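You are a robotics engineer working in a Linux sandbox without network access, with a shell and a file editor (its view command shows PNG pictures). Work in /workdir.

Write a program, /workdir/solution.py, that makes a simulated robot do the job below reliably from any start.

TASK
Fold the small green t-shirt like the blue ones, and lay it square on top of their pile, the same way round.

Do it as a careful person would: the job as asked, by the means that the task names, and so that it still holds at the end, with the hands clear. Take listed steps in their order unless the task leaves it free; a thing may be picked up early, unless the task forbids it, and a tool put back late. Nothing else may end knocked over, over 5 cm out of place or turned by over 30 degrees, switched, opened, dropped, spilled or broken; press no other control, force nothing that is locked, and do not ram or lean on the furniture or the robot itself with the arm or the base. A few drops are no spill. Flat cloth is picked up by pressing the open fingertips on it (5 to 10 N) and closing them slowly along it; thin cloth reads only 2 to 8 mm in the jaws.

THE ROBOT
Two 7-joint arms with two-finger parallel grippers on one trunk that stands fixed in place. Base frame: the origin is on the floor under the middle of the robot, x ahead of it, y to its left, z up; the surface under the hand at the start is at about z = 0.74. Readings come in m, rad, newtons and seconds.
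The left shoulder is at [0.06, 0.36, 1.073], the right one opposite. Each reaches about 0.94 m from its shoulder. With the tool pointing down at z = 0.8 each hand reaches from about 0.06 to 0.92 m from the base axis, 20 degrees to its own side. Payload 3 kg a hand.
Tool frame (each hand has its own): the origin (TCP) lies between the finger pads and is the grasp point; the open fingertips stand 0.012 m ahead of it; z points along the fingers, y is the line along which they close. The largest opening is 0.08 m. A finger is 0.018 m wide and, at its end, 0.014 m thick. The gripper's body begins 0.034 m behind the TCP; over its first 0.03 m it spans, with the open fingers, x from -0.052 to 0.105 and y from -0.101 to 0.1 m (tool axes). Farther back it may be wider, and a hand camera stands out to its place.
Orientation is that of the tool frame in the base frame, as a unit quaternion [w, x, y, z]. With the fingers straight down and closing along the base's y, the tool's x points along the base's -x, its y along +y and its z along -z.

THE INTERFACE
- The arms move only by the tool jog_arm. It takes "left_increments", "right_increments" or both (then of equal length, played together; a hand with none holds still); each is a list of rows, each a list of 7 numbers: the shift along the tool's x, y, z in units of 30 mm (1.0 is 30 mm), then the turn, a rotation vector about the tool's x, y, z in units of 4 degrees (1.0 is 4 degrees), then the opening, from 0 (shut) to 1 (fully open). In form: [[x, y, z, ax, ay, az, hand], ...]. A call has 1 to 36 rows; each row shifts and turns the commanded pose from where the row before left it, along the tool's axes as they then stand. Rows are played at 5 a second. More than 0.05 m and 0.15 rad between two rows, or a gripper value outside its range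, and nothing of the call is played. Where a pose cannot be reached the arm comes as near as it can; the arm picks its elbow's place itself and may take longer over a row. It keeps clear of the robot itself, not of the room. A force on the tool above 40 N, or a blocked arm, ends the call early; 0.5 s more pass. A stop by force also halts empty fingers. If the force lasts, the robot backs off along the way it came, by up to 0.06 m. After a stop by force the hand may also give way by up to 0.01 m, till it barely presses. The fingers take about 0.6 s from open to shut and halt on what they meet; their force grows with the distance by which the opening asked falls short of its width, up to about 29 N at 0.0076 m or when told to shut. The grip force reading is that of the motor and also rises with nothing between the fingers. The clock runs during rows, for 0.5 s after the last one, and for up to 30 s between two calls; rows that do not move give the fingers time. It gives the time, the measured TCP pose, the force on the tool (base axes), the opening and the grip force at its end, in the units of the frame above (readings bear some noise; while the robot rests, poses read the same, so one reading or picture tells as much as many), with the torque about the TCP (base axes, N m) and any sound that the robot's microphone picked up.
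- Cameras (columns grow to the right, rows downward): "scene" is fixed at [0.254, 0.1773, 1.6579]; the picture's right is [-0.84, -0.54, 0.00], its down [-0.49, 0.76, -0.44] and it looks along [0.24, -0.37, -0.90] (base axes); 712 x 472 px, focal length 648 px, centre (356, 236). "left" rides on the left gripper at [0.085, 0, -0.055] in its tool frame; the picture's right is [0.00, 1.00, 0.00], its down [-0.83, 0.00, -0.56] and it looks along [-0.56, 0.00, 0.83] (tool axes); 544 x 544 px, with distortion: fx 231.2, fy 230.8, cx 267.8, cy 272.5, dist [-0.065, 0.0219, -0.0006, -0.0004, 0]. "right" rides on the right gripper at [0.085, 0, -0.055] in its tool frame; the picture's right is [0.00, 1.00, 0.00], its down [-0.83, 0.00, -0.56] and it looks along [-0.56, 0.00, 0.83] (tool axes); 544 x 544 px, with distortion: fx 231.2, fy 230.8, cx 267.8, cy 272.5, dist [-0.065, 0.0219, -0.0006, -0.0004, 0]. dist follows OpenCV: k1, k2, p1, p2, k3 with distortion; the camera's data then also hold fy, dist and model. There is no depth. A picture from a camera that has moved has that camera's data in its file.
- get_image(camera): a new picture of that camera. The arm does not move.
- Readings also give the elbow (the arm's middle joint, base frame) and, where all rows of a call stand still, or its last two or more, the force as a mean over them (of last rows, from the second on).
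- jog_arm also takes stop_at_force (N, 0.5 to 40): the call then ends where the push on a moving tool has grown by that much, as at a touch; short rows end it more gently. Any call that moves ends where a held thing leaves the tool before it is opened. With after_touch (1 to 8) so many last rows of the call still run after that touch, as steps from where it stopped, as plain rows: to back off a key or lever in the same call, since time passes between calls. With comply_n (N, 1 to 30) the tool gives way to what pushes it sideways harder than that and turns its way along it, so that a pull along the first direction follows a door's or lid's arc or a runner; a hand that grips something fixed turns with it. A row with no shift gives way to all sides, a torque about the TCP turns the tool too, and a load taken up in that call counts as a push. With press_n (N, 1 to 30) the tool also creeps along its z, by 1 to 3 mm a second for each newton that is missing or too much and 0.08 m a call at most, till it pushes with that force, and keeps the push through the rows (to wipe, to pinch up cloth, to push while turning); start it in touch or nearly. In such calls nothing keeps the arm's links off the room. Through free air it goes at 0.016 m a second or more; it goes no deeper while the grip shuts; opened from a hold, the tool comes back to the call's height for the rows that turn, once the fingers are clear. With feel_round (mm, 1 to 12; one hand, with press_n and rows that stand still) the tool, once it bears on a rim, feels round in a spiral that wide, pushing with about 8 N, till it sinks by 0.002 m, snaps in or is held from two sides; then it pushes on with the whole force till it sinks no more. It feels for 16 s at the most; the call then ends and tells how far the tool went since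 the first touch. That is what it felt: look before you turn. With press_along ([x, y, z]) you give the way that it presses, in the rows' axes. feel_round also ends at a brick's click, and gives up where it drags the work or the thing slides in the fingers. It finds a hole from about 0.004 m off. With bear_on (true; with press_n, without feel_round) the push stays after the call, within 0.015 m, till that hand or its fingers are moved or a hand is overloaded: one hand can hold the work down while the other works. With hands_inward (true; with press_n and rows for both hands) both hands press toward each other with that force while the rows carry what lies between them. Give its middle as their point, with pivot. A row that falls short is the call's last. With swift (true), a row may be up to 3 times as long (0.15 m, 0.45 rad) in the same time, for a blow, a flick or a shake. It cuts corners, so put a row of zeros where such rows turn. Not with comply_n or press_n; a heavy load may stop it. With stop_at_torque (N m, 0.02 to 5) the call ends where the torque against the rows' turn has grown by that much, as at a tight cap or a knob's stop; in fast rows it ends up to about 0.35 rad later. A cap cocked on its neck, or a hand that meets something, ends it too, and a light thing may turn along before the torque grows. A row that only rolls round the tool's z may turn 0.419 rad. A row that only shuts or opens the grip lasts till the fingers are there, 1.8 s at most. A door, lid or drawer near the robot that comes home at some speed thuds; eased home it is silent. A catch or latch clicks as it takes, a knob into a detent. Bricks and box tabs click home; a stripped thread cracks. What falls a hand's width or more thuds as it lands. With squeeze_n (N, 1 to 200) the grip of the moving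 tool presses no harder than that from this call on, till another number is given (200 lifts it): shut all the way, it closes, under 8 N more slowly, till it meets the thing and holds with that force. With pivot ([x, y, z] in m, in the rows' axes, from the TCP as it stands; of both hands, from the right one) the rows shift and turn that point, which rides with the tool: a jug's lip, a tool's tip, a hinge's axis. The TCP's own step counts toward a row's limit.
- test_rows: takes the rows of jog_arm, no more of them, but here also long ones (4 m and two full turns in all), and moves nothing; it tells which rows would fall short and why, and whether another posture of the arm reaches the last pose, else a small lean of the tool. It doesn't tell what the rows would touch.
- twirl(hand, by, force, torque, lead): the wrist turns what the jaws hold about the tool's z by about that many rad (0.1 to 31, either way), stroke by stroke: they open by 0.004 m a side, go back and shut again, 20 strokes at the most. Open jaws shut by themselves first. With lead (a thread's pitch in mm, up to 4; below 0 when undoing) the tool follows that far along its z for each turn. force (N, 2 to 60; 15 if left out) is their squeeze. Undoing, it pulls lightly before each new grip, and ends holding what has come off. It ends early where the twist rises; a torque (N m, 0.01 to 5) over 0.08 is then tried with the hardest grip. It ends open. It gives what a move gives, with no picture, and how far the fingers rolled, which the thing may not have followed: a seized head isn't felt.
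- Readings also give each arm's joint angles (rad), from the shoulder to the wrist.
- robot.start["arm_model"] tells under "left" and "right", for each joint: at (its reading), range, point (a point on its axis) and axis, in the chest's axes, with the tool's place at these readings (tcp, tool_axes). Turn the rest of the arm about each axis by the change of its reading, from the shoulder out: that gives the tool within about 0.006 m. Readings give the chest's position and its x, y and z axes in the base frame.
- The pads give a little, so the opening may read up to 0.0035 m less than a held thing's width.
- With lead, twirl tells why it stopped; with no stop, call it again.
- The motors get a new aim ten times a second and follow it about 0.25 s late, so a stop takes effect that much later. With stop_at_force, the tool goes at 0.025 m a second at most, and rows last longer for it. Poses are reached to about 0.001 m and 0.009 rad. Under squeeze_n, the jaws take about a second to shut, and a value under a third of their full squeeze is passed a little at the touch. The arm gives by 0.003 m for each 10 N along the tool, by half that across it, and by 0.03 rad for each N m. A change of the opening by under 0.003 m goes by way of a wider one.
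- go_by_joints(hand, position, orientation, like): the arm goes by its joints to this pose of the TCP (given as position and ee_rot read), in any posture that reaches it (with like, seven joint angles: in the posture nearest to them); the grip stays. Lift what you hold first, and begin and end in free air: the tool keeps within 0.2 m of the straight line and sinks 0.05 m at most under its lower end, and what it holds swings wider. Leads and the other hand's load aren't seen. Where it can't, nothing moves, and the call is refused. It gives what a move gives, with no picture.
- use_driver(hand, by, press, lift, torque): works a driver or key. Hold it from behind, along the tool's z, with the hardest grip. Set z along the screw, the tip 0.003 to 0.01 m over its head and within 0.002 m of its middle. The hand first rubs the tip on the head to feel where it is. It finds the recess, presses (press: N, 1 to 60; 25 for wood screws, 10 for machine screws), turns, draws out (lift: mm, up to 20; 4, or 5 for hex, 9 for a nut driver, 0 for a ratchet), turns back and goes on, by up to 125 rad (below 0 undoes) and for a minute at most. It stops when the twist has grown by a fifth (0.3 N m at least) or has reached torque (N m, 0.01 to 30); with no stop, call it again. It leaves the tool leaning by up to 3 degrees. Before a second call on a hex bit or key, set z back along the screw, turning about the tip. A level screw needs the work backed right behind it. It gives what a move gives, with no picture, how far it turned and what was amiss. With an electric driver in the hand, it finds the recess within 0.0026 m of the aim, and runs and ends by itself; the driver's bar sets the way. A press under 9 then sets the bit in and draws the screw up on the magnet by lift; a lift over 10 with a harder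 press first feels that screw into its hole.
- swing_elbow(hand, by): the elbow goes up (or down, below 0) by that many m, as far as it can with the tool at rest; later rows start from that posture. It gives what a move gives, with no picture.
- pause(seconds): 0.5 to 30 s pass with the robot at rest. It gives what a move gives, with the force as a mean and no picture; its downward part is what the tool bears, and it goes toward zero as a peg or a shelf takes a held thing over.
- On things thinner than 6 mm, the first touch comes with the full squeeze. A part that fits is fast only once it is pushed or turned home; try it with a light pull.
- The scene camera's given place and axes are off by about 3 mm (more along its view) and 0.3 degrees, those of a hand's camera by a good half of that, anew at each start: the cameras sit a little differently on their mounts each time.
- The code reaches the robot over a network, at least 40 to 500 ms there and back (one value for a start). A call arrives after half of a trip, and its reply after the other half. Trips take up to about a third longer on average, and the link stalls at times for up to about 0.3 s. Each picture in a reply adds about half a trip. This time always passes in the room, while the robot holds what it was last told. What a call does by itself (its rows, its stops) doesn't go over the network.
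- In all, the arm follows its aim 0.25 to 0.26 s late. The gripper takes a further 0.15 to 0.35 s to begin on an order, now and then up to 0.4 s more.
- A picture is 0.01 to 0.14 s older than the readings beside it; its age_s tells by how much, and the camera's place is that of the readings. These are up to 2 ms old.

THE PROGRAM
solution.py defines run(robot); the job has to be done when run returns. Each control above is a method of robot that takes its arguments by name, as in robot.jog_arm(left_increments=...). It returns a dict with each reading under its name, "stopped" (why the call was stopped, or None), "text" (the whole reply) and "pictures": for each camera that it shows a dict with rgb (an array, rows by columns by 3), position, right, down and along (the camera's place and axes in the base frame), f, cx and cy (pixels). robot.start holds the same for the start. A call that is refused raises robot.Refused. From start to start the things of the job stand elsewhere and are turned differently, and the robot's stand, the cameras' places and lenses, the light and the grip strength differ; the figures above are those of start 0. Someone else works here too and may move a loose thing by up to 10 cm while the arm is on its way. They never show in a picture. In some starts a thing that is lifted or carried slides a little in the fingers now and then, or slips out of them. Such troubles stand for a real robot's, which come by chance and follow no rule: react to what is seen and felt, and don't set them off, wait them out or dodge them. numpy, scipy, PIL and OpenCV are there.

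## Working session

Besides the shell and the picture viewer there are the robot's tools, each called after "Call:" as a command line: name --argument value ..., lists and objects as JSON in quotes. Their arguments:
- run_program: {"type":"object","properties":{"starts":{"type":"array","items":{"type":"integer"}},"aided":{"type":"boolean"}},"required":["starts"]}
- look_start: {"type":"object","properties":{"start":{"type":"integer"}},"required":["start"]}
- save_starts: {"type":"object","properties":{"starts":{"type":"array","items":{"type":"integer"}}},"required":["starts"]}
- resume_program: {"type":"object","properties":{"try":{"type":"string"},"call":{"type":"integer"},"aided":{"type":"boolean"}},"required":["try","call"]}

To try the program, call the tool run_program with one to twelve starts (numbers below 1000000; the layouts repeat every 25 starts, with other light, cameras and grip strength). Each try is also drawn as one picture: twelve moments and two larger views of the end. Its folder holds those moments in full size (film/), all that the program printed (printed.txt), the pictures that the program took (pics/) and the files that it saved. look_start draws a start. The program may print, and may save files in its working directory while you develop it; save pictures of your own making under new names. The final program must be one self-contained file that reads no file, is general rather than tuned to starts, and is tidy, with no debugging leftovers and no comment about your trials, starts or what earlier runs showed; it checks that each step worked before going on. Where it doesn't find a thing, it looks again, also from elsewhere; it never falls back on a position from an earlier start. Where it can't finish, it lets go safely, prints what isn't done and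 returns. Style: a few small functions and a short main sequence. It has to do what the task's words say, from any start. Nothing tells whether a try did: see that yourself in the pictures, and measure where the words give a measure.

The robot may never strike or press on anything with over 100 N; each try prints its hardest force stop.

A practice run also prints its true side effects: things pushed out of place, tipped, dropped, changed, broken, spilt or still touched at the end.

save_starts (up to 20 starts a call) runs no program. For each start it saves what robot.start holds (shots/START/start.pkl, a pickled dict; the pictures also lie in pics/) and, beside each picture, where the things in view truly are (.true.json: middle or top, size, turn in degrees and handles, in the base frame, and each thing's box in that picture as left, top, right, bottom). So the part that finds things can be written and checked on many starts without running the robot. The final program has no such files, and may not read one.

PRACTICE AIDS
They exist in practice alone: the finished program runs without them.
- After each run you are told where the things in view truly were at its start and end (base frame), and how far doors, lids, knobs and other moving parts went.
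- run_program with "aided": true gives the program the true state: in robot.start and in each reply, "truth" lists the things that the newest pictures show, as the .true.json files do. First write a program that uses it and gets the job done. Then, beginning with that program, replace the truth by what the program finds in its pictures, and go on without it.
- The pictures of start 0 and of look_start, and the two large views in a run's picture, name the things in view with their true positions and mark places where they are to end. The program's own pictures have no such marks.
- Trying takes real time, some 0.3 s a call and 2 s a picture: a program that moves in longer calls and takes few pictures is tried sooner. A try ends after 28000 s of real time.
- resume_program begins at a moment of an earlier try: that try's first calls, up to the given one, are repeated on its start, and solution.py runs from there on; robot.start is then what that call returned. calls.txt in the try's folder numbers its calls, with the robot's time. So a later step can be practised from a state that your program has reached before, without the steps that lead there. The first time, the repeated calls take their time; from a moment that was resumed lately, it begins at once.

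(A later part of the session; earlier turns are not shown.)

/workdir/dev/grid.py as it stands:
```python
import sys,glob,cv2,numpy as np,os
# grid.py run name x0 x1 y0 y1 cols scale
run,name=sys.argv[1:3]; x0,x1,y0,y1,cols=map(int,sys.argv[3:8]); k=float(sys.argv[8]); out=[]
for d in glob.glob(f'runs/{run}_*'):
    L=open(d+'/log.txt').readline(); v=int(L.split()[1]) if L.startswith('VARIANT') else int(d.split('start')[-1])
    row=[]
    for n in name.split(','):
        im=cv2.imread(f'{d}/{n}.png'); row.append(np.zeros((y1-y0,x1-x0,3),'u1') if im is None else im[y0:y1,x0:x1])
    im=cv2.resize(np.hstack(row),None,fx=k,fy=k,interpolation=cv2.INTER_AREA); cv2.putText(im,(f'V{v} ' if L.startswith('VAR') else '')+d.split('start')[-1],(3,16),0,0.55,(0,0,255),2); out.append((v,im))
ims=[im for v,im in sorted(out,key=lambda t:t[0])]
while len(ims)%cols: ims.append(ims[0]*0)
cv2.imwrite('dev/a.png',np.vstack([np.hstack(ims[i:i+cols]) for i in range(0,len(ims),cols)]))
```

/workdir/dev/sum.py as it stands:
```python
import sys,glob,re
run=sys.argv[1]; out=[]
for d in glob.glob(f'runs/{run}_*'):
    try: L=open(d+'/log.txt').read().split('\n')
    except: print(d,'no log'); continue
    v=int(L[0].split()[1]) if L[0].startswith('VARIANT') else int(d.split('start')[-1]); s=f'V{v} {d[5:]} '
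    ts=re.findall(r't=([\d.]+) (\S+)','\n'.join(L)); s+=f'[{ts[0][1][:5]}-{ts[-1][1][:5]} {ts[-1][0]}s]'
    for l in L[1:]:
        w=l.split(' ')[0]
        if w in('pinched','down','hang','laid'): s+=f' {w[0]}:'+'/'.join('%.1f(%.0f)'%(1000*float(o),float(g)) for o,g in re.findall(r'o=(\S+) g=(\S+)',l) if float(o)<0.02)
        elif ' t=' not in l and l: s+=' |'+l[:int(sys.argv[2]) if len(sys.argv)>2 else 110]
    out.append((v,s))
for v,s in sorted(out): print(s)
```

Call:
run_program --starts '[11,36,61,86,111,136,22,47,72,97,122,147]' --aided true

```text
start 11: the program ran to its end; ended at 78 s after 41 calls; force stops 0; side effects: none; picture: runs/008_start11/film.png
truly, at the start (base frame, m): small green t-shirt middle [0.544, -0.025, 0.742]; folded blue t-shirt middle [0.533, -0.491, 0.771], turned -96.0 degrees; folded blue t-shirt middle [0.543, -0.493, 0.75], turned -98.0 degrees
truly, at the end (base frame, m): small green t-shirt middle [0.531, -0.457, 0.798]; folded blue t-shirt middle [0.533, -0.491, 0.771], turned -96.0 degrees; folded blue t-shirt middle [0.543, -0.493, 0.75], turned -98.0 degrees

start 36: the program ran to its end; ended at 78 s after 41 calls; force stops 0; side effects: none; picture: runs/008_start36/film.png
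truly, at the start (base frame, m): small green t-shirt middle [0.544, -0.024, 0.742]; folded blue t-shirt middle [0.533, -0.49, 0.771], turned -96.0 degrees; folded blue t-shirt middle [0.543, -0.493, 0.75], turned -98.0 degrees
truly, at the end (base frame, m): small green t-shirt middle [0.531, -0.493, 0.799]; folded blue t-shirt middle [0.533, -0.49, 0.771], turned -96.0 degrees; folded blue t-shirt middle [0.543, -0.493, 0.75], turned -98.0 degrees

start 61: the program ran to its end; ended at 88 s after 41 calls; force stops 0; side effects: none; picture: runs/008_start61/film.png
truly, at the start (base frame, m): small green t-shirt middle [0.544, -0.024, 0.742]; folded blue t-shirt middle [0.533, -0.49, 0.771], turned -96.0 degrees; folded blue t-shirt middle [0.543, -0.493, 0.75], turned -98.0 degrees
truly, at the end (base frame, m): small green t-shirt middle [0.532, -0.456, 0.798]; folded blue t-shirt middle [0.532, -0.497, 0.771], turned -95.0 degrees; folded blue t-shirt middle [0.543, -0.494, 0.75], turned -98.0 degrees

start 86: the program ran to its end; ended at 80 s after 41 calls; force stops 0; side effects: none; picture: runs/008_start86/film.png
truly, at the start (base frame, m): small green t-shirt middle [0.544, -0.024, 0.742]; folded blue t-shirt middle [0.533, -0.49, 0.771], turned -96.0 degrees; folded blue t-shirt middle [0.543, -0.493, 0.75], turned -98.0 degrees
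truly, at the end (base frame, m): small green t-shirt middle [0.49, -0.479, 0.8]; folded blue t-shirt middle [0.533, -0.491, 0.771], turned -96.0 degrees; folded blue t-shirt middle [0.543, -0.493, 0.75], turned -98.0 degrees

start 111: the program ran to its end; ended at 102 s after 41 calls; force stops 0; side effects: none; picture: runs/008_start111/film.png
truly, at the start (base frame, m): small green t-shirt middle [0.544, -0.024, 0.742]; folded blue t-shirt middle [0.533, -0.49, 0.771], turned -96.0 degrees; folded blue t-shirt middle [0.543, -0.493, 0.75], turned -98.0 degrees
truly, at the end (base frame, m): small green t-shirt middle [0.497, -0.485, 0.8]; folded blue t-shirt middle [0.533, -0.491, 0.771], turned -96.0 degrees; folded blue t-shirt middle [0.543, -0.493, 0.75], turned -98.0 degrees

start 136: the program ran to its end; ended at 92 s after 41 calls; force stops 0; side effects: none; picture: runs/008_start136/film.png
truly, at the start (base frame, m): small green t-shirt middle [0.544, -0.025, 0.742]; folded blue t-shirt middle [0.533, -0.491, 0.771], turned -96.0 degrees; folded blue t-shirt middle [0.543, -0.493, 0.75], turned -98.0 degrees
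truly, at the end (base frame, m): small green t-shirt middle [0.529, -0.502, 0.799]; folded blue t-shirt middle [0.533, -0.491, 0.771], turned -96.0 degrees; folded blue t-shirt middle [0.543, -0.493, 0.75], turned -98.0 degrees

start 22: the program ran to its end; ended at 102 s after 41 calls; force stops 0; side effects: none; picture: runs/008_start22/film.png
truly, at the start (base frame, m): small green t-shirt middle [0.536, 0.025, 0.742]; folded blue t-shirt middle [0.491, -0.508, 0.771], turned -91.0 degrees; folded blue t-shirt middle [0.501, -0.506, 0.75], turned -94.0 degrees
truly, at the end (base frame, m): small green t-shirt middle [0.511, -0.517, 0.799]; folded blue t-shirt middle [0.491, -0.508, 0.771], turned -91.0 degrees; folded blue t-shirt middle [0.501, -0.506, 0.75], turned -94.0 degrees

start 47: the program ran to its end; ended at 79 s after 41 calls; force stops 0; side effects: none; picture: runs/008_start47/film.png
truly, at the start (base frame, m): small green t-shirt middle [0.536, 0.026, 0.742]; folded blue t-shirt middle [0.491, -0.508, 0.771], turned -91.0 degrees; folded blue t-shirt middle [0.501, -0.506, 0.75], turned -94.0 degrees
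truly, at the end (base frame, m): small green t-shirt middle [0.505, -0.469, 0.794]; folded blue t-shirt middle [0.491, -0.508, 0.771], turned -91.0 degrees; folded blue t-shirt middle [0.501, -0.506, 0.75], turned -94.0 degrees

start 72: the program ran to its end; ended at 103 s after 41 calls; force stops 0; side effects: none; picture: runs/008_start72/film.png
truly, at the start (base frame, m): small green t-shirt middle [0.536, 0.026, 0.742]; folded blue t-shirt middle [0.491, -0.508, 0.771], turned -91.0 degrees; folded blue t-shirt middle [0.501, -0.506, 0.75], turned -94.0 degrees
truly, at the end (base frame, m): small green t-shirt middle [0.483, -0.473, 0.795]; folded blue t-shirt middle [0.491, -0.508, 0.771], turned -91.0 degrees; folded blue t-shirt middle [0.501, -0.506, 0.75], turned -94.0 degrees

start 97: the program ran to its end; ended at 97 s after 41 calls; force stops 0; side effects: none; picture: runs/008_start97/film.png
truly, at the start (base frame, m): small green t-shirt middle [0.536, 0.026, 0.742]; folded blue t-shirt middle [0.491, -0.508, 0.771], turned -91.0 degrees; folded blue t-shirt middle [0.501, -0.506, 0.75], turned -94.0 degrees
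truly, at the end (base frame, m): small green t-shirt middle [0.508, -0.468, 0.791]; folded blue t-shirt middle [0.491, -0.508, 0.771], turned -91.0 degrees; folded blue t-shirt middle [0.501, -0.506, 0.75], turned -94.0 degrees

start 122: the program ran to its end; ended at 81 s after 41 calls; force stops 0; side effects: none; picture: runs/008_start122/film.png
truly, at the start (base frame, m): small green t-shirt middle [0.536, 0.026, 0.742]; folded blue t-shirt middle [0.491, -0.508, 0.771], turned -91.0 degrees; folded blue t-shirt middle [0.501, -0.506, 0.75], turned -94.0 degrees
truly, at the end (base frame, m): small green t-shirt middle [0.486, -0.487, 0.797]; folded blue t-shirt middle [0.491, -0.508, 0.771], turned -91.0 degrees; folded blue t-shirt middle [0.501, -0.506, 0.75], turned -94.0 degrees

start 147: the program ran to its end; ended at 95 s after 41 calls; force stops 0; side effects: none; picture: runs/008_start147/film.png
truly, at the start (base frame, m): small green t-shirt middle [0.536, 0.025, 0.742]; folded blue t-shirt middle [0.491, -0.508, 0.771], turned -91.0 degrees; folded blue t-shirt middle [0.501, -0.506, 0.75], turned -94.0 degrees
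truly, at the end (base frame, m): small green t-shirt middle [0.504, -0.516, 0.797]; folded blue t-shirt middle [0.491, -0.508, 0.771], turned -91.0 degrees; folded blue t-shirt middle [0.501, -0.506, 0.75], turned -94.0 degrees
```

```bash
cd /workdir; python3 dev/sum.py 008 150; python3 dev/grid.py 008 side1 180 420 60 550 6 0.9; cp dev/a.png dev/b.png; python3 dev/grid.py 008 packet,final 0 300 0 300 3 0.85 2>/dev/null
```

```text
V0 008_start72 [18:46-19:13 101.3s] p:1.9(43)/2.1(45) d:1.9(43)/2.1(45) p:2.4(45)/3.2(45) d:2.4(45)/3.2(44) |strip 0.4433 0.1571 |top_z 0.775 0.748 p:7.6(6)/2.9(45) d:7.3(4)/2.9(45) |packet 0.2234 0.1598 |top_z 0.789 0.754 |SHORT {'right': 0.011} [] p:7.7(7) h:4.3(45) l:4.2(46) |top_z 0.828 0.795
V1 008_start122 [18:46-19:11 81.1s] p:2.5(28)/3.1(27) d:2.4(28)/3.1(27) p:3.0(28)/6.6(3) d:3.0(29)/2.9(28) |strip 0.4451 0.1525 |top_z 0.765 0.747 |SHORT {'left': 0.008, 'right': 0.006} [] p:7.6(3)/2.9(29) d:2.5(28)/2.9(28) |packet 0.2207 0.159 |top_z 0.779 0.753 |SHORT {'right': 0.011} [] p:7.2(17) h:7.1(17) l:6.6(16) |top_z 0.841 0.797
V2 008_start11 [18:46-19:09 77.8s] p:2.3(32)/2.2(33) d:2.3(32)/2.2(33) p:1.8(29)/2.4(33) d:1.7(29)/2.4(33) |strip 0.4378 0.1609 |top_z 0.778 0.747 p:3.5(31)/3.2(29) d:3.4(31)/3.2(29) |packet 0.2166 0.1632 |top_z 0.785 0.753 |SHORT {'right': 0.011} [] p:8.4(30) h:8.5(28) l:7.9(27) |top_z 0.863 0.798
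V3 008_start61 [18:46-19:09 86.3s] p:4.0(27)/2.7(26) d:4.0(27)/2.7(26) p:2.5(25)/2.5(26) d:2.5(26)/2.4(26) |strip 0.4441 0.1632 |top_z 0.77 0.747 p:3.4(26)/2.5(26) d:3.4(26)/2.5(25) |packet 0.2238 0.1664 |top_z 0.778 0.753 |SHORT {'right': 0.01} [] p:14.3(5) h:7.4(32) l:7.3(30) |top_z 0.867 0.798
V4 008_start22 [18:46-19:13 101.1s] p:3.5(33)/2.7(33) d:3.5(33)/2.6(33) p:2.2(33)/3.4(33) d:2.2(33)/3.3(33) |strip 0.4419 0.1641 |top_z 0.772 0.747 p:3.6(33)/3.8(33) d:3.6(33)/3.9(33) |packet 0.2145 0.1652 |top_z 0.786 0.754 |SHORT {'right': 0.015} [] p:7.0(5) h:3.2(33) l:3.4(33) |top_z 0.847 0.799
V5 008_start147 [18:46-19:13 94.3s] p:4.0(25)/2.6(25) d:4.0(24)/2.6(25) p:2.5(24)/2.4(25) d:2.5(25)/2.4(25) |strip 0.4444 0.1509 |top_z 0.781 0.747 p:3.1(25)/6.6(4) d:3.1(25)/3.2(25) |packet 0.2221 0.1538 |top_z 0.792 0.754 |SHORT {'right': 0.012} [] p:6.1(19) h:5.6(19) l:4.7(16) |top_z 0.821 0.797
V6 008_start136 [18:46-19:14 91.9s] p:2.2(37)/2.7(37) d:2.2(37)/2.7(37) p:2.8(37)/5.8(7) d:2.8(36)/5.1(6) |strip 0.4432 0.1625 |top_z 0.771 0.747 p:3.0(37)/3.2(37) d:3.0(36)/3.3(37) |packet 0.2176 0.1647 |top_z 0.776 0.753 |SHORT {'right': 0.014} [] p:8.1(36) h:7.7(35) l:5.4(25) |top_z 0.838 0.799
V7 008_start36 [18:46-19:08 77.3s] p:2.4(27)/4.0(3) d:2.4(26)/2.7(27) p:3.4(27)/2.2(26) d:3.0(27)/2.2(27) |strip 0.4435 0.1631 |top_z 0.77 0.747 p:3.3(26)/3.0(27) d:3.3(27)/3.0(27) |packet 0.2183 0.1658 |top_z 0.774 0.752 |SHORT {'right': 0.012} [] p:8.9(10) h:8.1(8) l:6.6(5) |top_z 0.829 0.799
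V8 008_start97 [18:47-19:13 96.2s] p:3.0(37)/2.2(37) d:2.9(37)/2.0(37) p:1.9(37)/3.5(37) d:1.9(37)/3.8(37) |strip 0.4447 0.1705 |top_z 0.785 0.747 |STOP stopped in row 7 (right hand): the held thing left the tool; the commanded pose is now the measured one p:6.1(0)/6.8(1) d:3.0(37)/4.0(37) |packet 0.216 0.1728 |top_z 0.777 0.753 |SHORT {'right': 0.012} [] p:6.9(17) h:6.7(16) l:6.0(14) |top_z 0.836 0.791
V9 008_start47 [18:47-19:08 78.2s] p:2.5(43)/2.6(43) d:2.4(43)/2.6(43) p:2.1(43)/2.2(40) d:2.1(43)/2.2(40) |strip 0.4425 0.1663 |top_z 0.769 0.747 p:3.5(43)/3.1(43) d:3.5(43)/3.1(43) |packet 0.2179 0.1668 |top_z 0.787 0.753 |SHORT {'right': 0.013} [] p:6.4(16) h:6.3(16) l:4.7(43) |top_z 0.821 0.794
V10 008_start111 [18:47-19:15 101.5s] p:3.4(36)/1.8(37) d:3.4(36)/1.8(37) p:3.1(34)/2.7(37) d:3.1(34)/2.7(37) |strip 0.446 0.1638 |top_z 0.77 0.747 p:6.6(7)/3.4(37) d:6.4(7)/2.9(37) |packet 0.2298 0.166 |top_z 0.793 0.754 |SHORT {'right': 0.015} [] p:8.5(24) h:8.5(24) l:8.2(22) |top_z 0.864 0.8
V11 008_start86 [18:47-19:10 79.5s] p:2.1(27)/3.8(3) d:2.0(27)/2.5(27) p:4.6(4)/2.3(27) d:3.5(27)/2.3(27) |strip 0.4429 0.1601 |top_z 0.774 0.747 p:3.1(27)/2.5(27) d:3.1(27)/2.9(27) |packet 0.2239 0.1648 |top_z 0.778 0.753 |SHORT {'right': 0.012} [] p:7.7(8) h:7.1(8) l:7.1(8) |top_z 0.849 0.8
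```

View /workdir/dev/a.png

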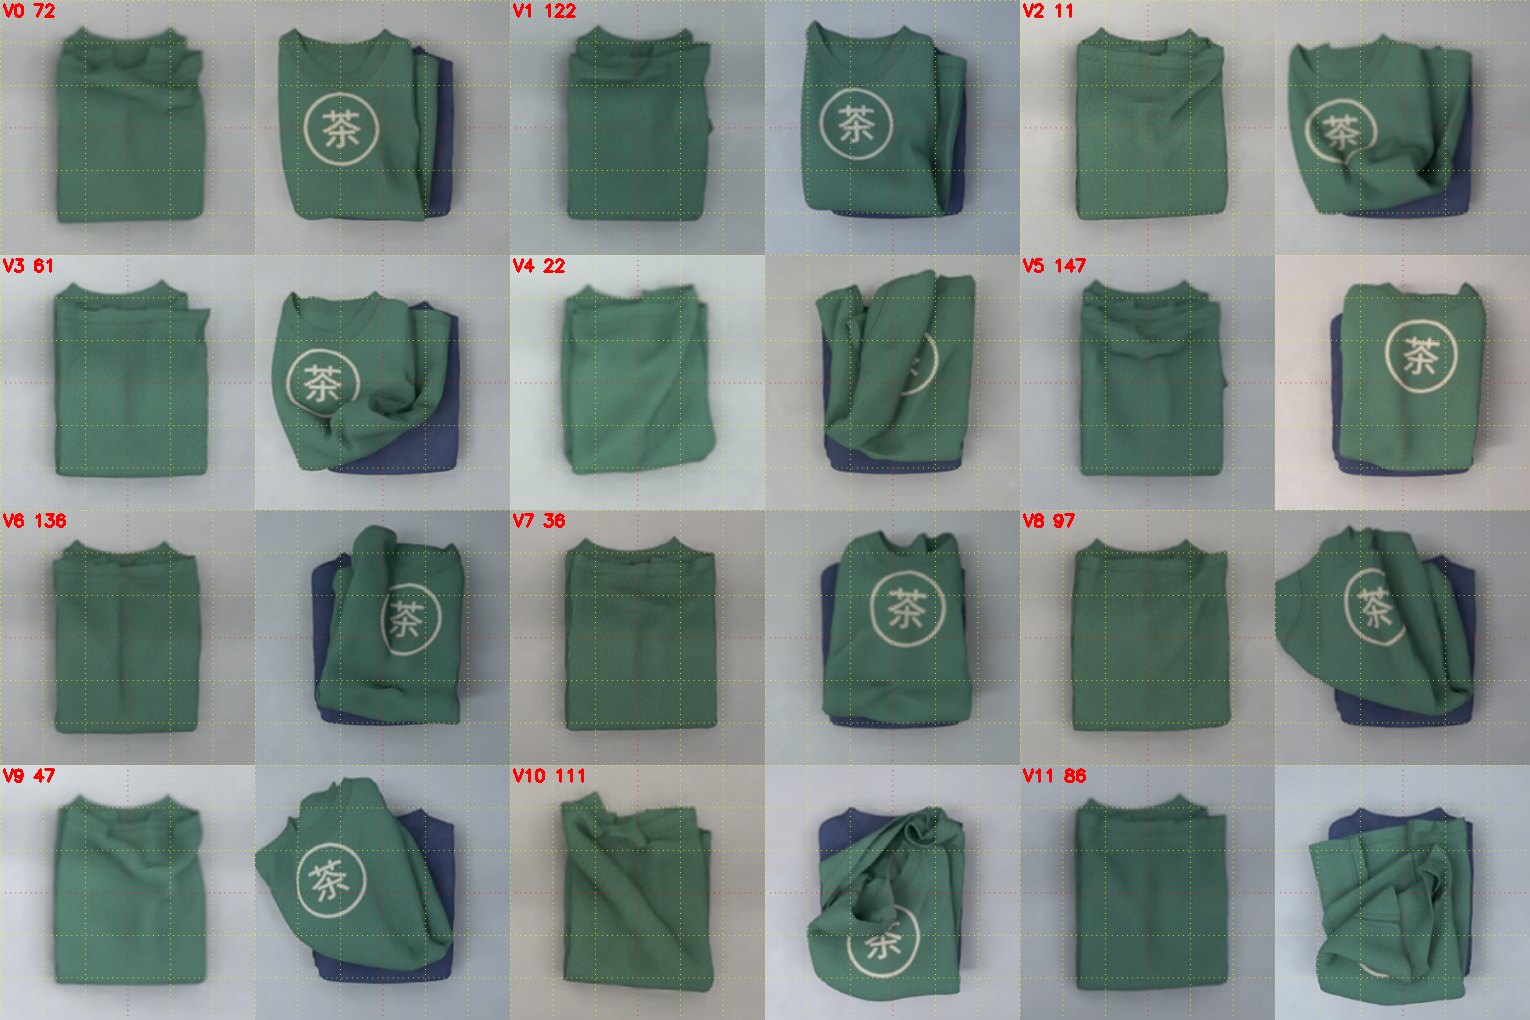

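```bash
cd /workdir && ls -la . dev runs | head -120 && cat dev/core.py
```

```text
.:
total 44
drwxr-xr-x  7 agent agent  4096 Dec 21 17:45 .
drwxr-xr-x 22 root  root   4096 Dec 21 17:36 ..
drwxr-xr-x  2 agent agent  4096 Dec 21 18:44 dev
drwxr-xr-x  2 agent agent  4096 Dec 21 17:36 pics
drwxr-xr-x 35 agent agent  4096 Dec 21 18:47 runs
drwxr-xr-x 27 agent agent  4096 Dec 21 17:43 shots
-rw-r--r--  1 agent agent 15672 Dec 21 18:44 solution.py
drwxr-xr-x  3 agent agent  4096 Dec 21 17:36 start0

dev:
total 9392
drwxr-xr-x 2 agent agent    4096 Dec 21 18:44 .
drwxr-xr-x 7 agent agent    4096 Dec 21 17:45 ..
-rw-r--r-- 1 agent agent 1839097 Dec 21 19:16 a.png
-rw-r--r-- 1 agent agent     700 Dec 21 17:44 a.py
-rw-r--r-- 1 agent agent 1409877 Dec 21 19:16 b.png
-rw-r--r-- 1 agent agent    2100 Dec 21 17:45 base.py
-rw-r--r-- 1 agent agent    4074 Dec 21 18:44 common.py
-rw-r--r-- 1 agent agent    9247 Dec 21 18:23 core.py
-rw-r--r-- 1 agent agent     882 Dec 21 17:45 e1.py
-rw-r--r-- 1 agent agent    1437 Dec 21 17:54 e2.py
-rw-r--r-- 1 agent agent    4931 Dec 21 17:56 e3.py
-rw-r--r-- 1 agent agent    3757 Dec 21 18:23 e4.py
-rw-r--r-- 1 agent agent    2351 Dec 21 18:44 e5.py
-rw-r--r-- 1 agent agent     873 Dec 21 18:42 grid.py
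-rw-r--r-- 1 agent agent    1216 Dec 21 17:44 lib.py
-rw-r--r-- 1 agent agent     714 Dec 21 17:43 ov.py
-rw-r--r-- 1 agent agent 2237482 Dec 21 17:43 ov0.png
-rw-r--r-- 1 agent agent 2247310 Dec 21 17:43 ov1.png
-rw-r--r-- 1 agent agent 1788555 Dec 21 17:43 ov2.png
-rw-r--r-- 1 agent agent    1159 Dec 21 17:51 reach.py
-rw-r--r-- 1 agent agent     612 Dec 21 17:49 sheet.py
-rw-r--r-- 1 agent agent     748 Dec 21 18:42 sum.py
-rw-r--r-- 1 agent agent    1141 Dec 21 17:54 t1.py

runs:
total 140
drwxr-xr-x 35 agent agent 4096 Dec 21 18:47 .
drwxr-xr-x  7 agent agent 4096 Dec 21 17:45 ..
drwxr-xr-x  3 agent agent 4096 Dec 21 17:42 002_start1
drwxr-xr-x  4 agent agent 4096 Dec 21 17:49 004_start0
drwxr-xr-x  4 agent agent 4096 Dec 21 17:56 005_start1
drwxr-xr-x  4 agent agent 4096 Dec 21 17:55 005_start12
drwxr-xr-x  4 agent agent 4096 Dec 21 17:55 005_start2
drwxr-xr-x  4 agent agent 4096 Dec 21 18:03 006_start2
drwxr-xr-x  4 agent agent 4096 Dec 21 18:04 006_start27
drwxr-xr-x  4 agent agent 4096 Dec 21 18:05 006_start52
drwxr-xr-x  4 agent agent 4096 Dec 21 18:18 006_start77
drwxr-xr-x  4 agent agent 4096 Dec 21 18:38 007_start0
drwxr-xr-x  4 agent agent 4096 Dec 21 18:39 007_start1
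drwxr-xr-x  4 agent agent 4096 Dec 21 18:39 007_start11
drwxr-xr-x  4 agent agent 4096 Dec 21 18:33 007_start13
drwxr-xr-x  4 agent agent 4096 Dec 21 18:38 007_start14
drwxr-xr-x  4 agent agent 4096 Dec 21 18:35 007_start17
drwxr-xr-x  4 agent agent 4096 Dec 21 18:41 007_start18
drwxr-xr-x  4 agent agent 4096 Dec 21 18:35 007_start2
drwxr-xr-x  4 agent agent 4096 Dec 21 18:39 007_start21
drwxr-xr-x  4 agent agent 4096 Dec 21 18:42 007_start22
drwxr-xr-x  4 agent agent 4096 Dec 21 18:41 007_start6
drwxr-xr-x  4 agent agent 4096 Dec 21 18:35 007_start9
drwxr-xr-x  4 agent agent 4096 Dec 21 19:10 008_start11
drwxr-xr-x  4 agent agent 4096 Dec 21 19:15 008_start111
drwxr-xr-x  4 agent agent 4096 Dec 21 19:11 008_start122
drwxr-xr-x  4 agent agent 4096 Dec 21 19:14 008_start136
drwxr-xr-x  4 agent agent 4096 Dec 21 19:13 008_start147
drwxr-xr-x  4 agent agent 4096 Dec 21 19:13 008_start22
drwxr-xr-x  4 agent agent 4096 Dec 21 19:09 008_start36
drwxr-xr-x  4 agent agent 4096 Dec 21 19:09 008_start47
drwxr-xr-x  4 agent agent 4096 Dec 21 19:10 008_start61
drwxr-xr-x  4 agent agent 4096 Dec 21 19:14 008_start72
drwxr-xr-x  4 agent agent 4096 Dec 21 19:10 008_start86
drwxr-xr-x  4 agent agent 4096 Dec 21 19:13 008_start97
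import time
import cv2
import numpy as np
from scipy import optimize
from scipy.spatial.transform import Rotation

HANDS = ("left", "right")
TABLE = 0.74
TIP = 0.012
JAW = 0.08
CELL = 0.002
MAP_X, MAP_Y = np.meshgrid(np.arange(0.1, 1.1, CELL), np.arange(-0.85, 0.75, CELL), indexing="ij")
MAP = np.stack([MAP_X, MAP_Y], -1)
FINGER_ROW = 330


def log(*words):
    with open("log.txt", "a") as f: print(*[np.round(w, 4) if isinstance(w, (float, np.ndarray)) else w for w in words], file=f)


def variant(run):
    import os
    for k in range(100):
        try:
            os.close(os.open(f"/tmp/var_{run}_{k}", os.O_CREAT | os.O_EXCL)); return k
        except FileExistsError: pass


class Frame:
    """A place on the table: u runs toward the collar, w to its left."""

    def __init__(self, origin, yaw):
        self.origin, self.yaw = np.asarray(origin, float), float(yaw)
        self.axes = np.array([[np.cos(yaw), np.sin(yaw)], [-np.sin(yaw), np.cos(yaw)]])

    def world(self, uw):
        return self.origin + np.asarray(uw) @ self.axes

    def local(self, xy):
        return (np.asarray(xy) - self.origin) @ self.axes.T

    def pose(self, u, w, height, turn=0.0, lean_u=0.0, lean_w=0.0):
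        """Tool pose with the fingertips `height` over the table at (u, w); the wrist leans toward +u and +w."""
        lean = Rotation.from_rotvec([-lean_w, lean_u, 0])
        rot = Rotation.from_euler("z", self.yaw) * lean * Rotation.from_euler("zy", [0, np.pi])
        rot = rot * Rotation.from_euler("z", -turn)
        return np.append(self.world([u, w]), TABLE + height) - rot.apply([0, 0, TIP]), rot


class Arms:
    def __init__(self, robot):
        self.robot, self.state = robot, robot.start
        self.grip = {h: min(1.0, self.state[h + "_opening"] / JAW) * (self.state[h + "_grasp_force"] < 2) for h in HANDS}

    def pose(self, hand):
        return np.array(self.state[hand + "_position"]), Rotation.from_quat(np.roll(self.state[hand + "_ee_rot"], -1))

    def rows(self, path, step, turn):
        now = {h: self.pose(h) for h in path[0]}
        grip = dict(self.grip)
        rows = {h + "_increments": [] for h in now}
        for stop in path:
            count = int(np.ceil(max(1, *(max(np.linalg.norm(stop[h][0] - p) / step, (r.inv() * stop[h][1]).magnitude() / turn)
                                         for h, (p, r) in now.items()))))
            for h, (p, r) in now.items():
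                shift, spin = (stop[h][0] - p) / count, (r.inv() * stop[h][1]).as_rotvec() / count
                if len(stop[h]) > 2:
                    grip[h] = stop[h][2] / JAW
                for _ in range(count):
                    rows[h + "_increments"].append(np.r_[r.inv().apply(shift) / 0.03, np.degrees(spin) / 4, grip[h]].tolist())
                    r = r * Rotation.from_rotvec(spin)
            now = {h: stop[h][:2] for h in now}
        return rows

    def move(self, path, step=0.048, turn=0.145, **options):
        rows = self.rows(path, step, turn)
        for first in range(0, len(next(iter(rows.values()))), 36):
            part = {name: r[first:first + 36] for name, r in rows.items()}
            self.state = self.robot.jog_arm(**part, **options)
            self.grip.update({h: part[h + "_increments"][-1][6] for h in path[0]})
            if self.state["stopped"]:
                log("STOP", self.state["stopped"])
                return False
        err = {h: np.linalg.norm(self.pose(h)[0] - path[-1][h][0]) for h in path[0]}
        if max(err.values()) > 0.008: log("SHORT", {h: round(float(e), 3) for h, e in err.items()}, [l for l in self.state["text"].split("\n") if "short" in l or "row" in l])
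        return max(err.values()) < 0.015

    def picture(self, camera):
        return self.robot.get_image(camera=camera)["pictures"][camera]

    def show(self, tag):
        s = self.state
        log(tag, "t=%.1f" % s["t"], time.strftime("%X"), *[f"| {h[0]} {s[h+'_position']} F{s[h+'_force']} o={s[h+'_opening']} g={s[h+'_grasp_force']}" for h in HANDS])


def project(pic, xy, z):
    """Pixel columns, rows and visibility of the points xy at height z."""
    d = np.concatenate([xy, np.full(xy.shape[:-1] + (1,), z)], -1) - pic["position"]
    depth = np.maximum(d @ pic["along"], 1e-3)
    x, y = d @ pic["right"] / depth, d @ pic["down"] / depth
    r2 = np.minimum(x * x + y * y, 4.0)
    k1, k2, p1, p2, k3 = pic.get("dist", np.zeros(5))
    gain = 1 + r2 * (k1 + r2 * (k2 + r2 * k3))
    col = pic["cx"] + pic["f"] * (x * gain + 2 * p1 * x * y + p2 * (r2 + 2 * x * x))
    row = pic["cy"] + pic.get("fy", pic["f"]) * (y * gain + p1 * (r2 + 2 * y * y) + 2 * p2 * x * y)
    rows, cols = pic["rgb"].shape[:2]
    seen = (r2 < 4) & (col > 1) & (col < cols - 2) & (row > 1) & (row < (FINGER_ROW if "dist" in pic else rows - 2))
    return col.astype("f4"), row.astype("f4"), seen


def colour_mask(pic, colour):
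    rgb = cv2.GaussianBlur(pic["rgb"], (0, 0), 0.8).astype("f4") + 4
    grey = (rgb.min(-1) > 0.75 * rgb.max(-1)) & (rgb.min(-1) > 90) & (rgb.max(-1) < 250)
    white = np.median(rgb[grey], 0) if grey.sum() > 500 else np.ones(3)
    r, g, b = np.moveaxis(rgb / (white / white.mean()), -1, 0)
    if colour == "green":
        return (g > 1.25 * r) & (g > 1.08 * b) & (g - r > 8)
    return (b > 1.35 * r) & (b > 1.2 * g) & (b - r > 8)


def top_view(pics, colour, z):
    """Map cells that every picture seeing them shows in that colour, and the cells seen at all."""
    mask, known = np.ones(MAP_X.shape, bool), np.zeros(MAP_X.shape, bool)
    for pic in pics:
        col, row, seen = project(pic, MAP, z)
        mask &= ~seen | (cv2.remap(colour_mask(pic, colour).astype("f4"), col, row, cv2.INTER_LINEAR) > 0.5)
        known |= seen
    return mask & known, known


def largest_patch(mask):
    mask = cv2.morphologyEx(mask.astype("u1"), cv2.MORPH_OPEN, np.ones((3, 3), "u1"))
    mask = cv2.morphologyEx(mask, cv2.MORPH_CLOSE, np.ones((5, 5), "u1"))
    contours = cv2.findContours(mask, cv2.RETR_EXTERNAL, cv2.CHAIN_APPROX_NONE)[0]
    patch = np.zeros_like(mask)
    if contours:
        cv2.drawContours(patch, [max(contours, key=cv2.contourArea)], -1, 1, -1)
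    return patch > 0


def outline(patch):
    cells = cv2.findContours(patch.astype("u1"), cv2.RETR_EXTERNAL, cv2.CHAIN_APPROX_NONE)[0][0][:, 0]
    return MAP[cells[:, 1], cells[:, 0]]


def distance_field(patch):
    """A function that gives the signed distance of points from the patch's edge."""
    from scipy import ndimage
    field = (ndimage.distance_transform_edt(~patch) - ndimage.distance_transform_edt(patch) + patch) * CELL
    return lambda xy: ndimage.map_coordinates(field, ((xy - MAP[0, 0]) / CELL).T, order=1, mode="nearest")


def fit_frame(residual, guess):
    fit = optimize.least_squares(lambda p: residual(Frame(p[:2], p[2])), [*guess.origin, guess.yaw],
                                 loss="cauchy", f_scale=0.004, diff_step=None, x_scale=[0.01, 0.01, 0.05])
    return Frame(fit.x[:2], fit.x[2]), np.mean(np.minimum(np.abs(fit.fun), 0.02))


def flat_shirt(patch):
    """The frame on the shirt's line of symmetry, midway between hem and collar."""
    edge, distance, centre = outline(patch)[::4], distance_field(patch), MAP[patch].mean(0)
    mirrored = lambda f: distance(f.world(f.local(edge) * [1, -1]))
    yaw = min(np.radians(np.arange(-90, 90, 2)), key=lambda a: np.abs(mirrored(Frame(centre, a))).mean())
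    frame, error = fit_frame(lambda f: np.append(mirrored(f), f.local(centre)[0]), Frame(centre, yaw))
    points = frame.local(edge)
    middle = (points[:, 0].min() + points[:, 0].max()) / 2
    sleeves = points[np.abs(points[:, 1]).argmax(), 0]
    return Frame(frame.world([middle, 0]), frame.yaw + np.pi * (sleeves < middle)), error


def box(patch):
    """Frame and size (length, width) of a roughly rectangular patch; u along its longer side."""
    edge = outline(patch)
    (x, y), (a, b), angle = cv2.minAreaRect(edge.astype("f4"))
    yaw = (np.radians(angle) + (a < b) * np.pi / 2 + np.pi / 2) % np.pi - np.pi / 2
    frame = Frame((x, y), yaw)
    length, width = max(a, b), min(a, b)
    p = frame.local(edge)
    fits = [np.polyfit(*p[(np.abs(p[:, 0]) < 0.36 * length) & (side * p[:, 1] > 0.25 * width)].T, 1) for side in (1, -1)]
    slope, offset = np.mean(fits, 0)
    frame = Frame(frame.world([0, offset]), yaw + np.arctan(slope))
    p = frame.local(edge)
    low, high = p[:, 0].min(), p[:, 0].max()
    return Frame(frame.world([(low + high) / 2, 0]), frame.yaw), high - low, fits[0][1] - fits[1][1]


def look_pose(xy, height=0.36):
    return (*Frame(xy, 0).pose(0.04, 0, height, lean_u=0.2), )


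def debug_view(name, pics, frame, z, half=0.3):
    a = half - (np.arange(int(2 * half / 0.001)) + 0.5) * 0.001
    xy = frame.world(np.stack(np.meshgrid(a, a, indexing="ij"), -1))
    out = []
    for pic in pics:
        col, row, seen = project(pic, xy, z)
        im = (255 * (cv2.remap(pic["rgb"], col, row, cv2.INTER_CUBIC) / 255.) ** 0.75).astype("u1")
        for k in range(-10, 11):
            p = int(round((half - k * 0.05) / 0.001))
            if 0 <= p < len(a): im[p, ::6] = im[::6, p] = (255, 255, 0) if k else (255, 0, 0)
        out.append(im)
    cv2.imwrite(name + ".png", np.hstack(out)[..., ::-1])
```

```bash
cd /workdir && cat dev/common.py && cat dev/e5.py && cat dev/sum.py dev/grid.py dev/sheet.py
```

```text
class Grip:
    def __init__(s,frame,edge,inward,bite,gap=0.006,turn=0.0,lean_u=0.0,lean_w=0.0):
        s.frame,s.edge,s.inward,s.bite,s.opening,s.turn,s.lean=frame,np.array(edge,float),np.array(inward,float),bite,bite+gap,turn,np.array([lean_u,lean_w])
        s.mid=bite-s.opening/2
    def pose(s,along,height,tilt=0.0):
        return s.frame.pose(*(s.edge+along*s.inward),height,s.turn,*(s.lean+tilt*s.inward))
def pinch(a,grips,via,slide=0,floor=0.003,force=7,single=False):
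    ok=a.move(via+[{h:(*g.pose(g.mid,z),g.opening) for h,g in grips.items()} for z in(0.07,floor+0.003)]); a.show('over')
    if not ok: raise SystemExit
    n=1 if single else 5; path=[]
    for k in range(-3,n+(0 if single else 2)):
        stop={}
        for h,g in grips.items():
            p,r=a.pose(h)
            stop[h]=(p+np.append(g.inward@g.frame.axes,0)*slide*(g.opening/2-0.002)*np.clip((k+0.5)/n,0,1)+[0,0,-0.0002*(k+4)*(not single)],r,g.opening*(1-np.clip((k+1)/n,0,1)))
        path.append(stop)
    a.move(path,press_n=force,**({'squeeze_n':25} if single else {})); a.show('pinched')
def release(a,poses,opening,on,rise=0.0):
    a.move([{h:(*p(0,0),opening) for h,p in poses.items()}]+[{h:p(d,z) for h,p in poses.items()} for d,z in((0.25*on,0),(0.5*on,0.3*rise),(on,rise),(on+0.005,0.08))]); a.show('released')
def fold(a,grips,spans,land,rel,k=0.8):
    up,opening,on,rise=rel
    def at(th):
        return {h:g.pose(g.mid+spans[h]*(1-np.cos(th))/2,0.003+(land[h]+up)*th/np.pi+k*spans[h]/2*np.sin(th)*(1-0.3*th/np.pi)) for h,g in grips.items()}
    N=12
    ok=a.move([at(np.pi*i/N) for i in range(1,N+1)],step=0.045); a.show('down')
    if not ok: raise SystemExit
    release(a,{h:(lambda d,z,g=g,h=h:g.pose(g.mid+spans[h]+d,0.003+land[h]+up+z)) for h,g in grips.items()},opening,on,rise)
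def look(a,c,via=[],z=0.743):
    ok=a.move(via+[{'left':(*look_pose(c+[0,0.15]),0.06),'right':(*look_pose(c-[0,0.15]),0.06)}]); a.show('look')
    if not ok: raise SystemExit
    pics=[a.picture(h) for h in HANDS]
    return pics,largest_patch(top_view(pics,'green',z)[0])
def truth(a):
    t=[t for t in a.robot.get_image(camera='right')['truth'] if 'green' in t['name']]
    if t: log('top_z',t[0]['top_z'],t[0]['centre'][2])
def true_pile(robot):
    pile=max([t for t in robot.start['truth'] if 'blue' in t['name']],key=lambda t:t['centre'][2]); return Frame(pile['centre'][:2],np.radians(pile['yaw']+90))
def sides(a,rel,single=False,bite=0.027):
    c=np.array(a.robot.start['truth'][0]['centre'][:2])
    pics,patch=look(a,c); f,e=flat_shirt(patch); T=f.local(outline(patch))
    hem=T[:,0].min(); half=np.abs(T[(T[:,0]>hem+0.02)&(T[:,0]<hem+0.12),1]).mean()+0.002
    tip=np.abs(T[np.abs(T[:,1])>np.abs(T[:,1]).max()-0.005]).mean(0)
    for s,near,far in((-1,'left','right'),(1,'right','left')):
        su=tip[0]-0.01
        sw=np.abs(T[np.abs(T[:,0]-su)<0.003,1]).max()
        grips={near:Grip(f,(hem+0.025,s*half),(0,-s),bite),far:Grip(f,(su,s*sw),(0,-s),bite)}
        spans={h:2*(abs(g.edge[1])-g.bite)-(0.185 if s<0 else 0.179)+0.004*(h==near) for h,g in grips.items()}
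        pinch(a,grips,[{near:f.pose(hem+0.025,-s*0.08,0.22),far:f.pose(su,s*0.2,0.22)}],single=single)
        fold(a,grips,spans,{near:0.008,far:0.01+0.004*(s>0)},rel)
        pics,patch=look(a,f.origin,[{near:f.pose(hem+0.025,-s*0.15,0.18),far:f.pose(su,s*0.13,0.18)}]); D=distance_field(patch)
        keep=T[((T[:,1]>-0.05) if s<0 else (np.abs(T[:,1])<0.06))][::3]
        f,e=fit_frame(lambda q:D(q.world(keep)),f)
        debug_view(f'side{s}',pics,f,0.748)
    f,L,W=box(patch); log('strip',L,W); truth(a)
    return f,L,W
def halve(a,f,L,rel,single=False,bite=0.03):
    grips={'left':Grip(f,(-L/2,0.055),(1,0),bite,0.006,-np.pi/2,0,0.1),'right':Grip(f,(-L/2,-0.055),(1,0),bite,0.006,np.pi/2,0,-0.1)}
    pinch(a,grips,[],0,0.008,single=single)
    fold(a,grips,{h:L-0.015-2*bite for h in HANDS},{h:0.016 for h in HANDS},rel)
    pics,patch=look(a,f.world([0.1,0]),[],0.752); p,L,W=box(patch); log('packet',L,W); truth(a)
    debug_view('packet',pics,p,0.755,0.15)
    return p,L,W
def carry(a,p,L,W,pile,kind,bite,slide,tilt):
    d=np.array([L,W])/np.hypot(L,W)
    e,n,D={'side':((0,W/2),(0,-1),W),'fold':((-L/2,0),(1,0),L),'closed':((-L/2+0.006,W/2-0.006),(d[0],-d[1]),np.hypot(L,W)-0.02),'open':((L/2-0.028,W/2-0.004),(-d[0],-d[1]),np.hypot(L,W)-0.035)}[kind]
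    y1=p.yaw+np.arctan2(n[1],n[0]); y2=pile.yaw-np.pi-np.arctan2(n[1],n[0])
    if kind=='open': y2=pile.yaw-np.arctan2(d[1],d[0])
    F1=Frame(p.world(e),y1); F2=Frame(pile.world([e[0],-e[1]]),y2); T=np.pi/2
    g=Grip(F1,(0,0),(1,0),bite,0.012,T)
    spy=Frame(p.origin+[-0.1,0.3],0).pose(0,0,0.17,-np.pi/2,0,0.35)
    pinch(a,{'right':g},[],slide,0.02,9) if not a.move([{'left':spy,'right':g.pose(g.mid,0.15)}]) is None else 0
    a.picture('right')
    r=D-bite; x0=g.mid+slide*g.opening/2; top=0.042
    a.move([{'right':F1.pose(x0+0.9*r*(1-np.cos(t)),0,0.005+r*np.sin(t),T)} for t in np.linspace(0,np.pi/2,8)[1:]]+([{'right':F1.pose(x0+0.9*r,0,r+0.06,T)}] if kind!='side' else []),step=0.035); a.show('hang')
    for c in('left','right'): a.picture(c)
    h0=r-0.03; S=F2.world([-D-0.04,0]); A=F1.world([x0+0.9*r,0])
    if kind=='side': path=[{'right':F2.pose(-D-0.04,0,top+h0-0.01,T)}]
    else: path=[{'right':Frame(A+(S-A)*k,y1+(y2-y1)*k).pose(0,0,r+0.06,T)} for k in(0.25,0.5,0.75,1)]+[{'right':F2.pose(-D-0.04,0,top+h0,T)}]
    if not a.move(path,step=0.04): raise SystemExit
    a.picture('right')
    hs=np.linspace(h0,0.025,8)
    path=[{'right':F2.pose(-D+r*(1-(h/r)**1.4)+0.012*(h0-h)/h0,0,top+h,T,tilt*(h0-h)/(h0-0.025))} for h in hs]
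    a.move(path,step=0.03); a.show('laid'); a.picture('right')
    xe=-D+r*(1-(0.025/r)**1.4)+0.012*(h0-0.025)/h0
    release(a,{'right':lambda d,z:F2.pose(xe+d,0,top+0.025+z,T,tilt)},0.04,0.04,0.015)
    a.move([{'right':(*look_pose(pile.origin,0.3),0.06)}]); a.show('done')
    debug_view('final',[a.picture('right')],pile,0.795,0.15); truth(a)
def run(robot):
  try:
    V=variant('e5a'); log('VARIANT',V)
    a=Arms(robot)
    rel=[(0.025,0.05,0.035,0.015),(0.015,0.012,0.05,0.0),(0.03,0.02,0.05,0.0)][V%3]
    single=V%4==3
    f,L,W=sides(a,rel,single)
    p,L,W=halve(a,f,L,rel,single)
    kind,bite,tilt=[('side',0.035,0.6),('side',0.055,0.6),('fold',0.03,0.2),('fold',0.05,0.2),('closed',0.045,0.2),('open',0.055,0.6)][V//2]
    carry(a,p,L,W,true_pile(robot),kind,bite,V%2,tilt)
  except SystemExit: pass
import sys,glob,re
run=sys.argv[1]; out=[]
for d in glob.glob(f'runs/{run}_*'):
    try: L=open(d+'/log.txt').read().split('\n')
    except: print(d,'no log'); continue
    v=int(L[0].split()[1]) if L[0].startswith('VARIANT') else int(d.split('start')[-1]); s=f'V{v} {d[5:]} '
    ts=re.findall(r't=([\d.]+) (\S+)','\n'.join(L)); s+=f'[{ts[0][1][:5]}-{ts[-1][1][:5]} {ts[-1][0]}s]'
    for l in L[1:]:
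        w=l.split(' ')[0]
        if w in('pinched','down','hang','laid'): s+=f' {w[0]}:'+'/'.join('%.1f(%.0f)'%(1000*float(o),float(g)) for o,g in re.findall(r'o=(\S+) g=(\S+)',l) if float(o)<0.02)
        elif ' t=' not in l and l: s+=' |'+l[:int(sys.argv[2]) if len(sys.argv)>2 else 110]
    out.append((v,s))
for v,s in sorted(out): print(s)
import sys,glob,cv2,numpy as np,os
# grid.py run name x0 x1 y0 y1 cols scale
run,name=sys.argv[1:3]; x0,x1,y0,y1,cols=map(int,sys.argv[3:8]); k=float(sys.argv[8]); out=[]
for d in glob.glob(f'runs/{run}_*'):
    L=open(d+'/log.txt').readline(); v=int(L.split()[1]) if L.startswith('VARIANT') else int(d.split('start')[-1])
    row=[]
    for n in name.split(','):
        im=cv2.imread(f'{d}/{n}.png'); row.append(np.zeros((y1-y0,x1-x0,3),'u1') if im is None else im[y0:y1,x0:x1])
    im=cv2.resize(np.hstack(row),None,fx=k,fy=k,interpolation=cv2.INTER_AREA); cv2.putText(im,(f'V{v} ' if L.startswith('VAR') else '')+d.split('start')[-1],(3,16),0,0.55,(0,0,255),2); out.append((v,im))
ims=[im for v,im in sorted(out,key=lambda t:t[0])]
while len(ims)%cols: ims.append(ims[0]*0)
cv2.imwrite('dev/a.png',np.vstack([np.hstack(ims[i:i+cols]) for i in range(0,len(ims),cols)]))
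import sys,glob,cv2,numpy as np,os
# sheet.py out cols size files...
out,cols,size=sys.argv[1],int(sys.argv[2]),int(sys.argv[3]); ims=[]
for f in sys.argv[4:]:
    im=cv2.imread(f); k=size/max(im.shape[:2]); im=cv2.resize(im,None,fx=k,fy=k,interpolation=cv2.INTER_AREA)
    im=(255*(im/255.)**0.75).astype('u1')
    c=np.zeros((size,size,3),'u1'); c[:im.shape[0],:im.shape[1]]=im[:size,:size]
    cv2.putText(c,os.path.basename(f)[:-4],(3,size-8),0,0.5,(0,255,255),1); ims.append(c)
while len(ims)%cols: ims.append(ims[0]*0)
cv2.imwrite(out,np.vstack([np.hstack(ims[i:i+cols]) for i in range(0,len(ims),cols)]))
```

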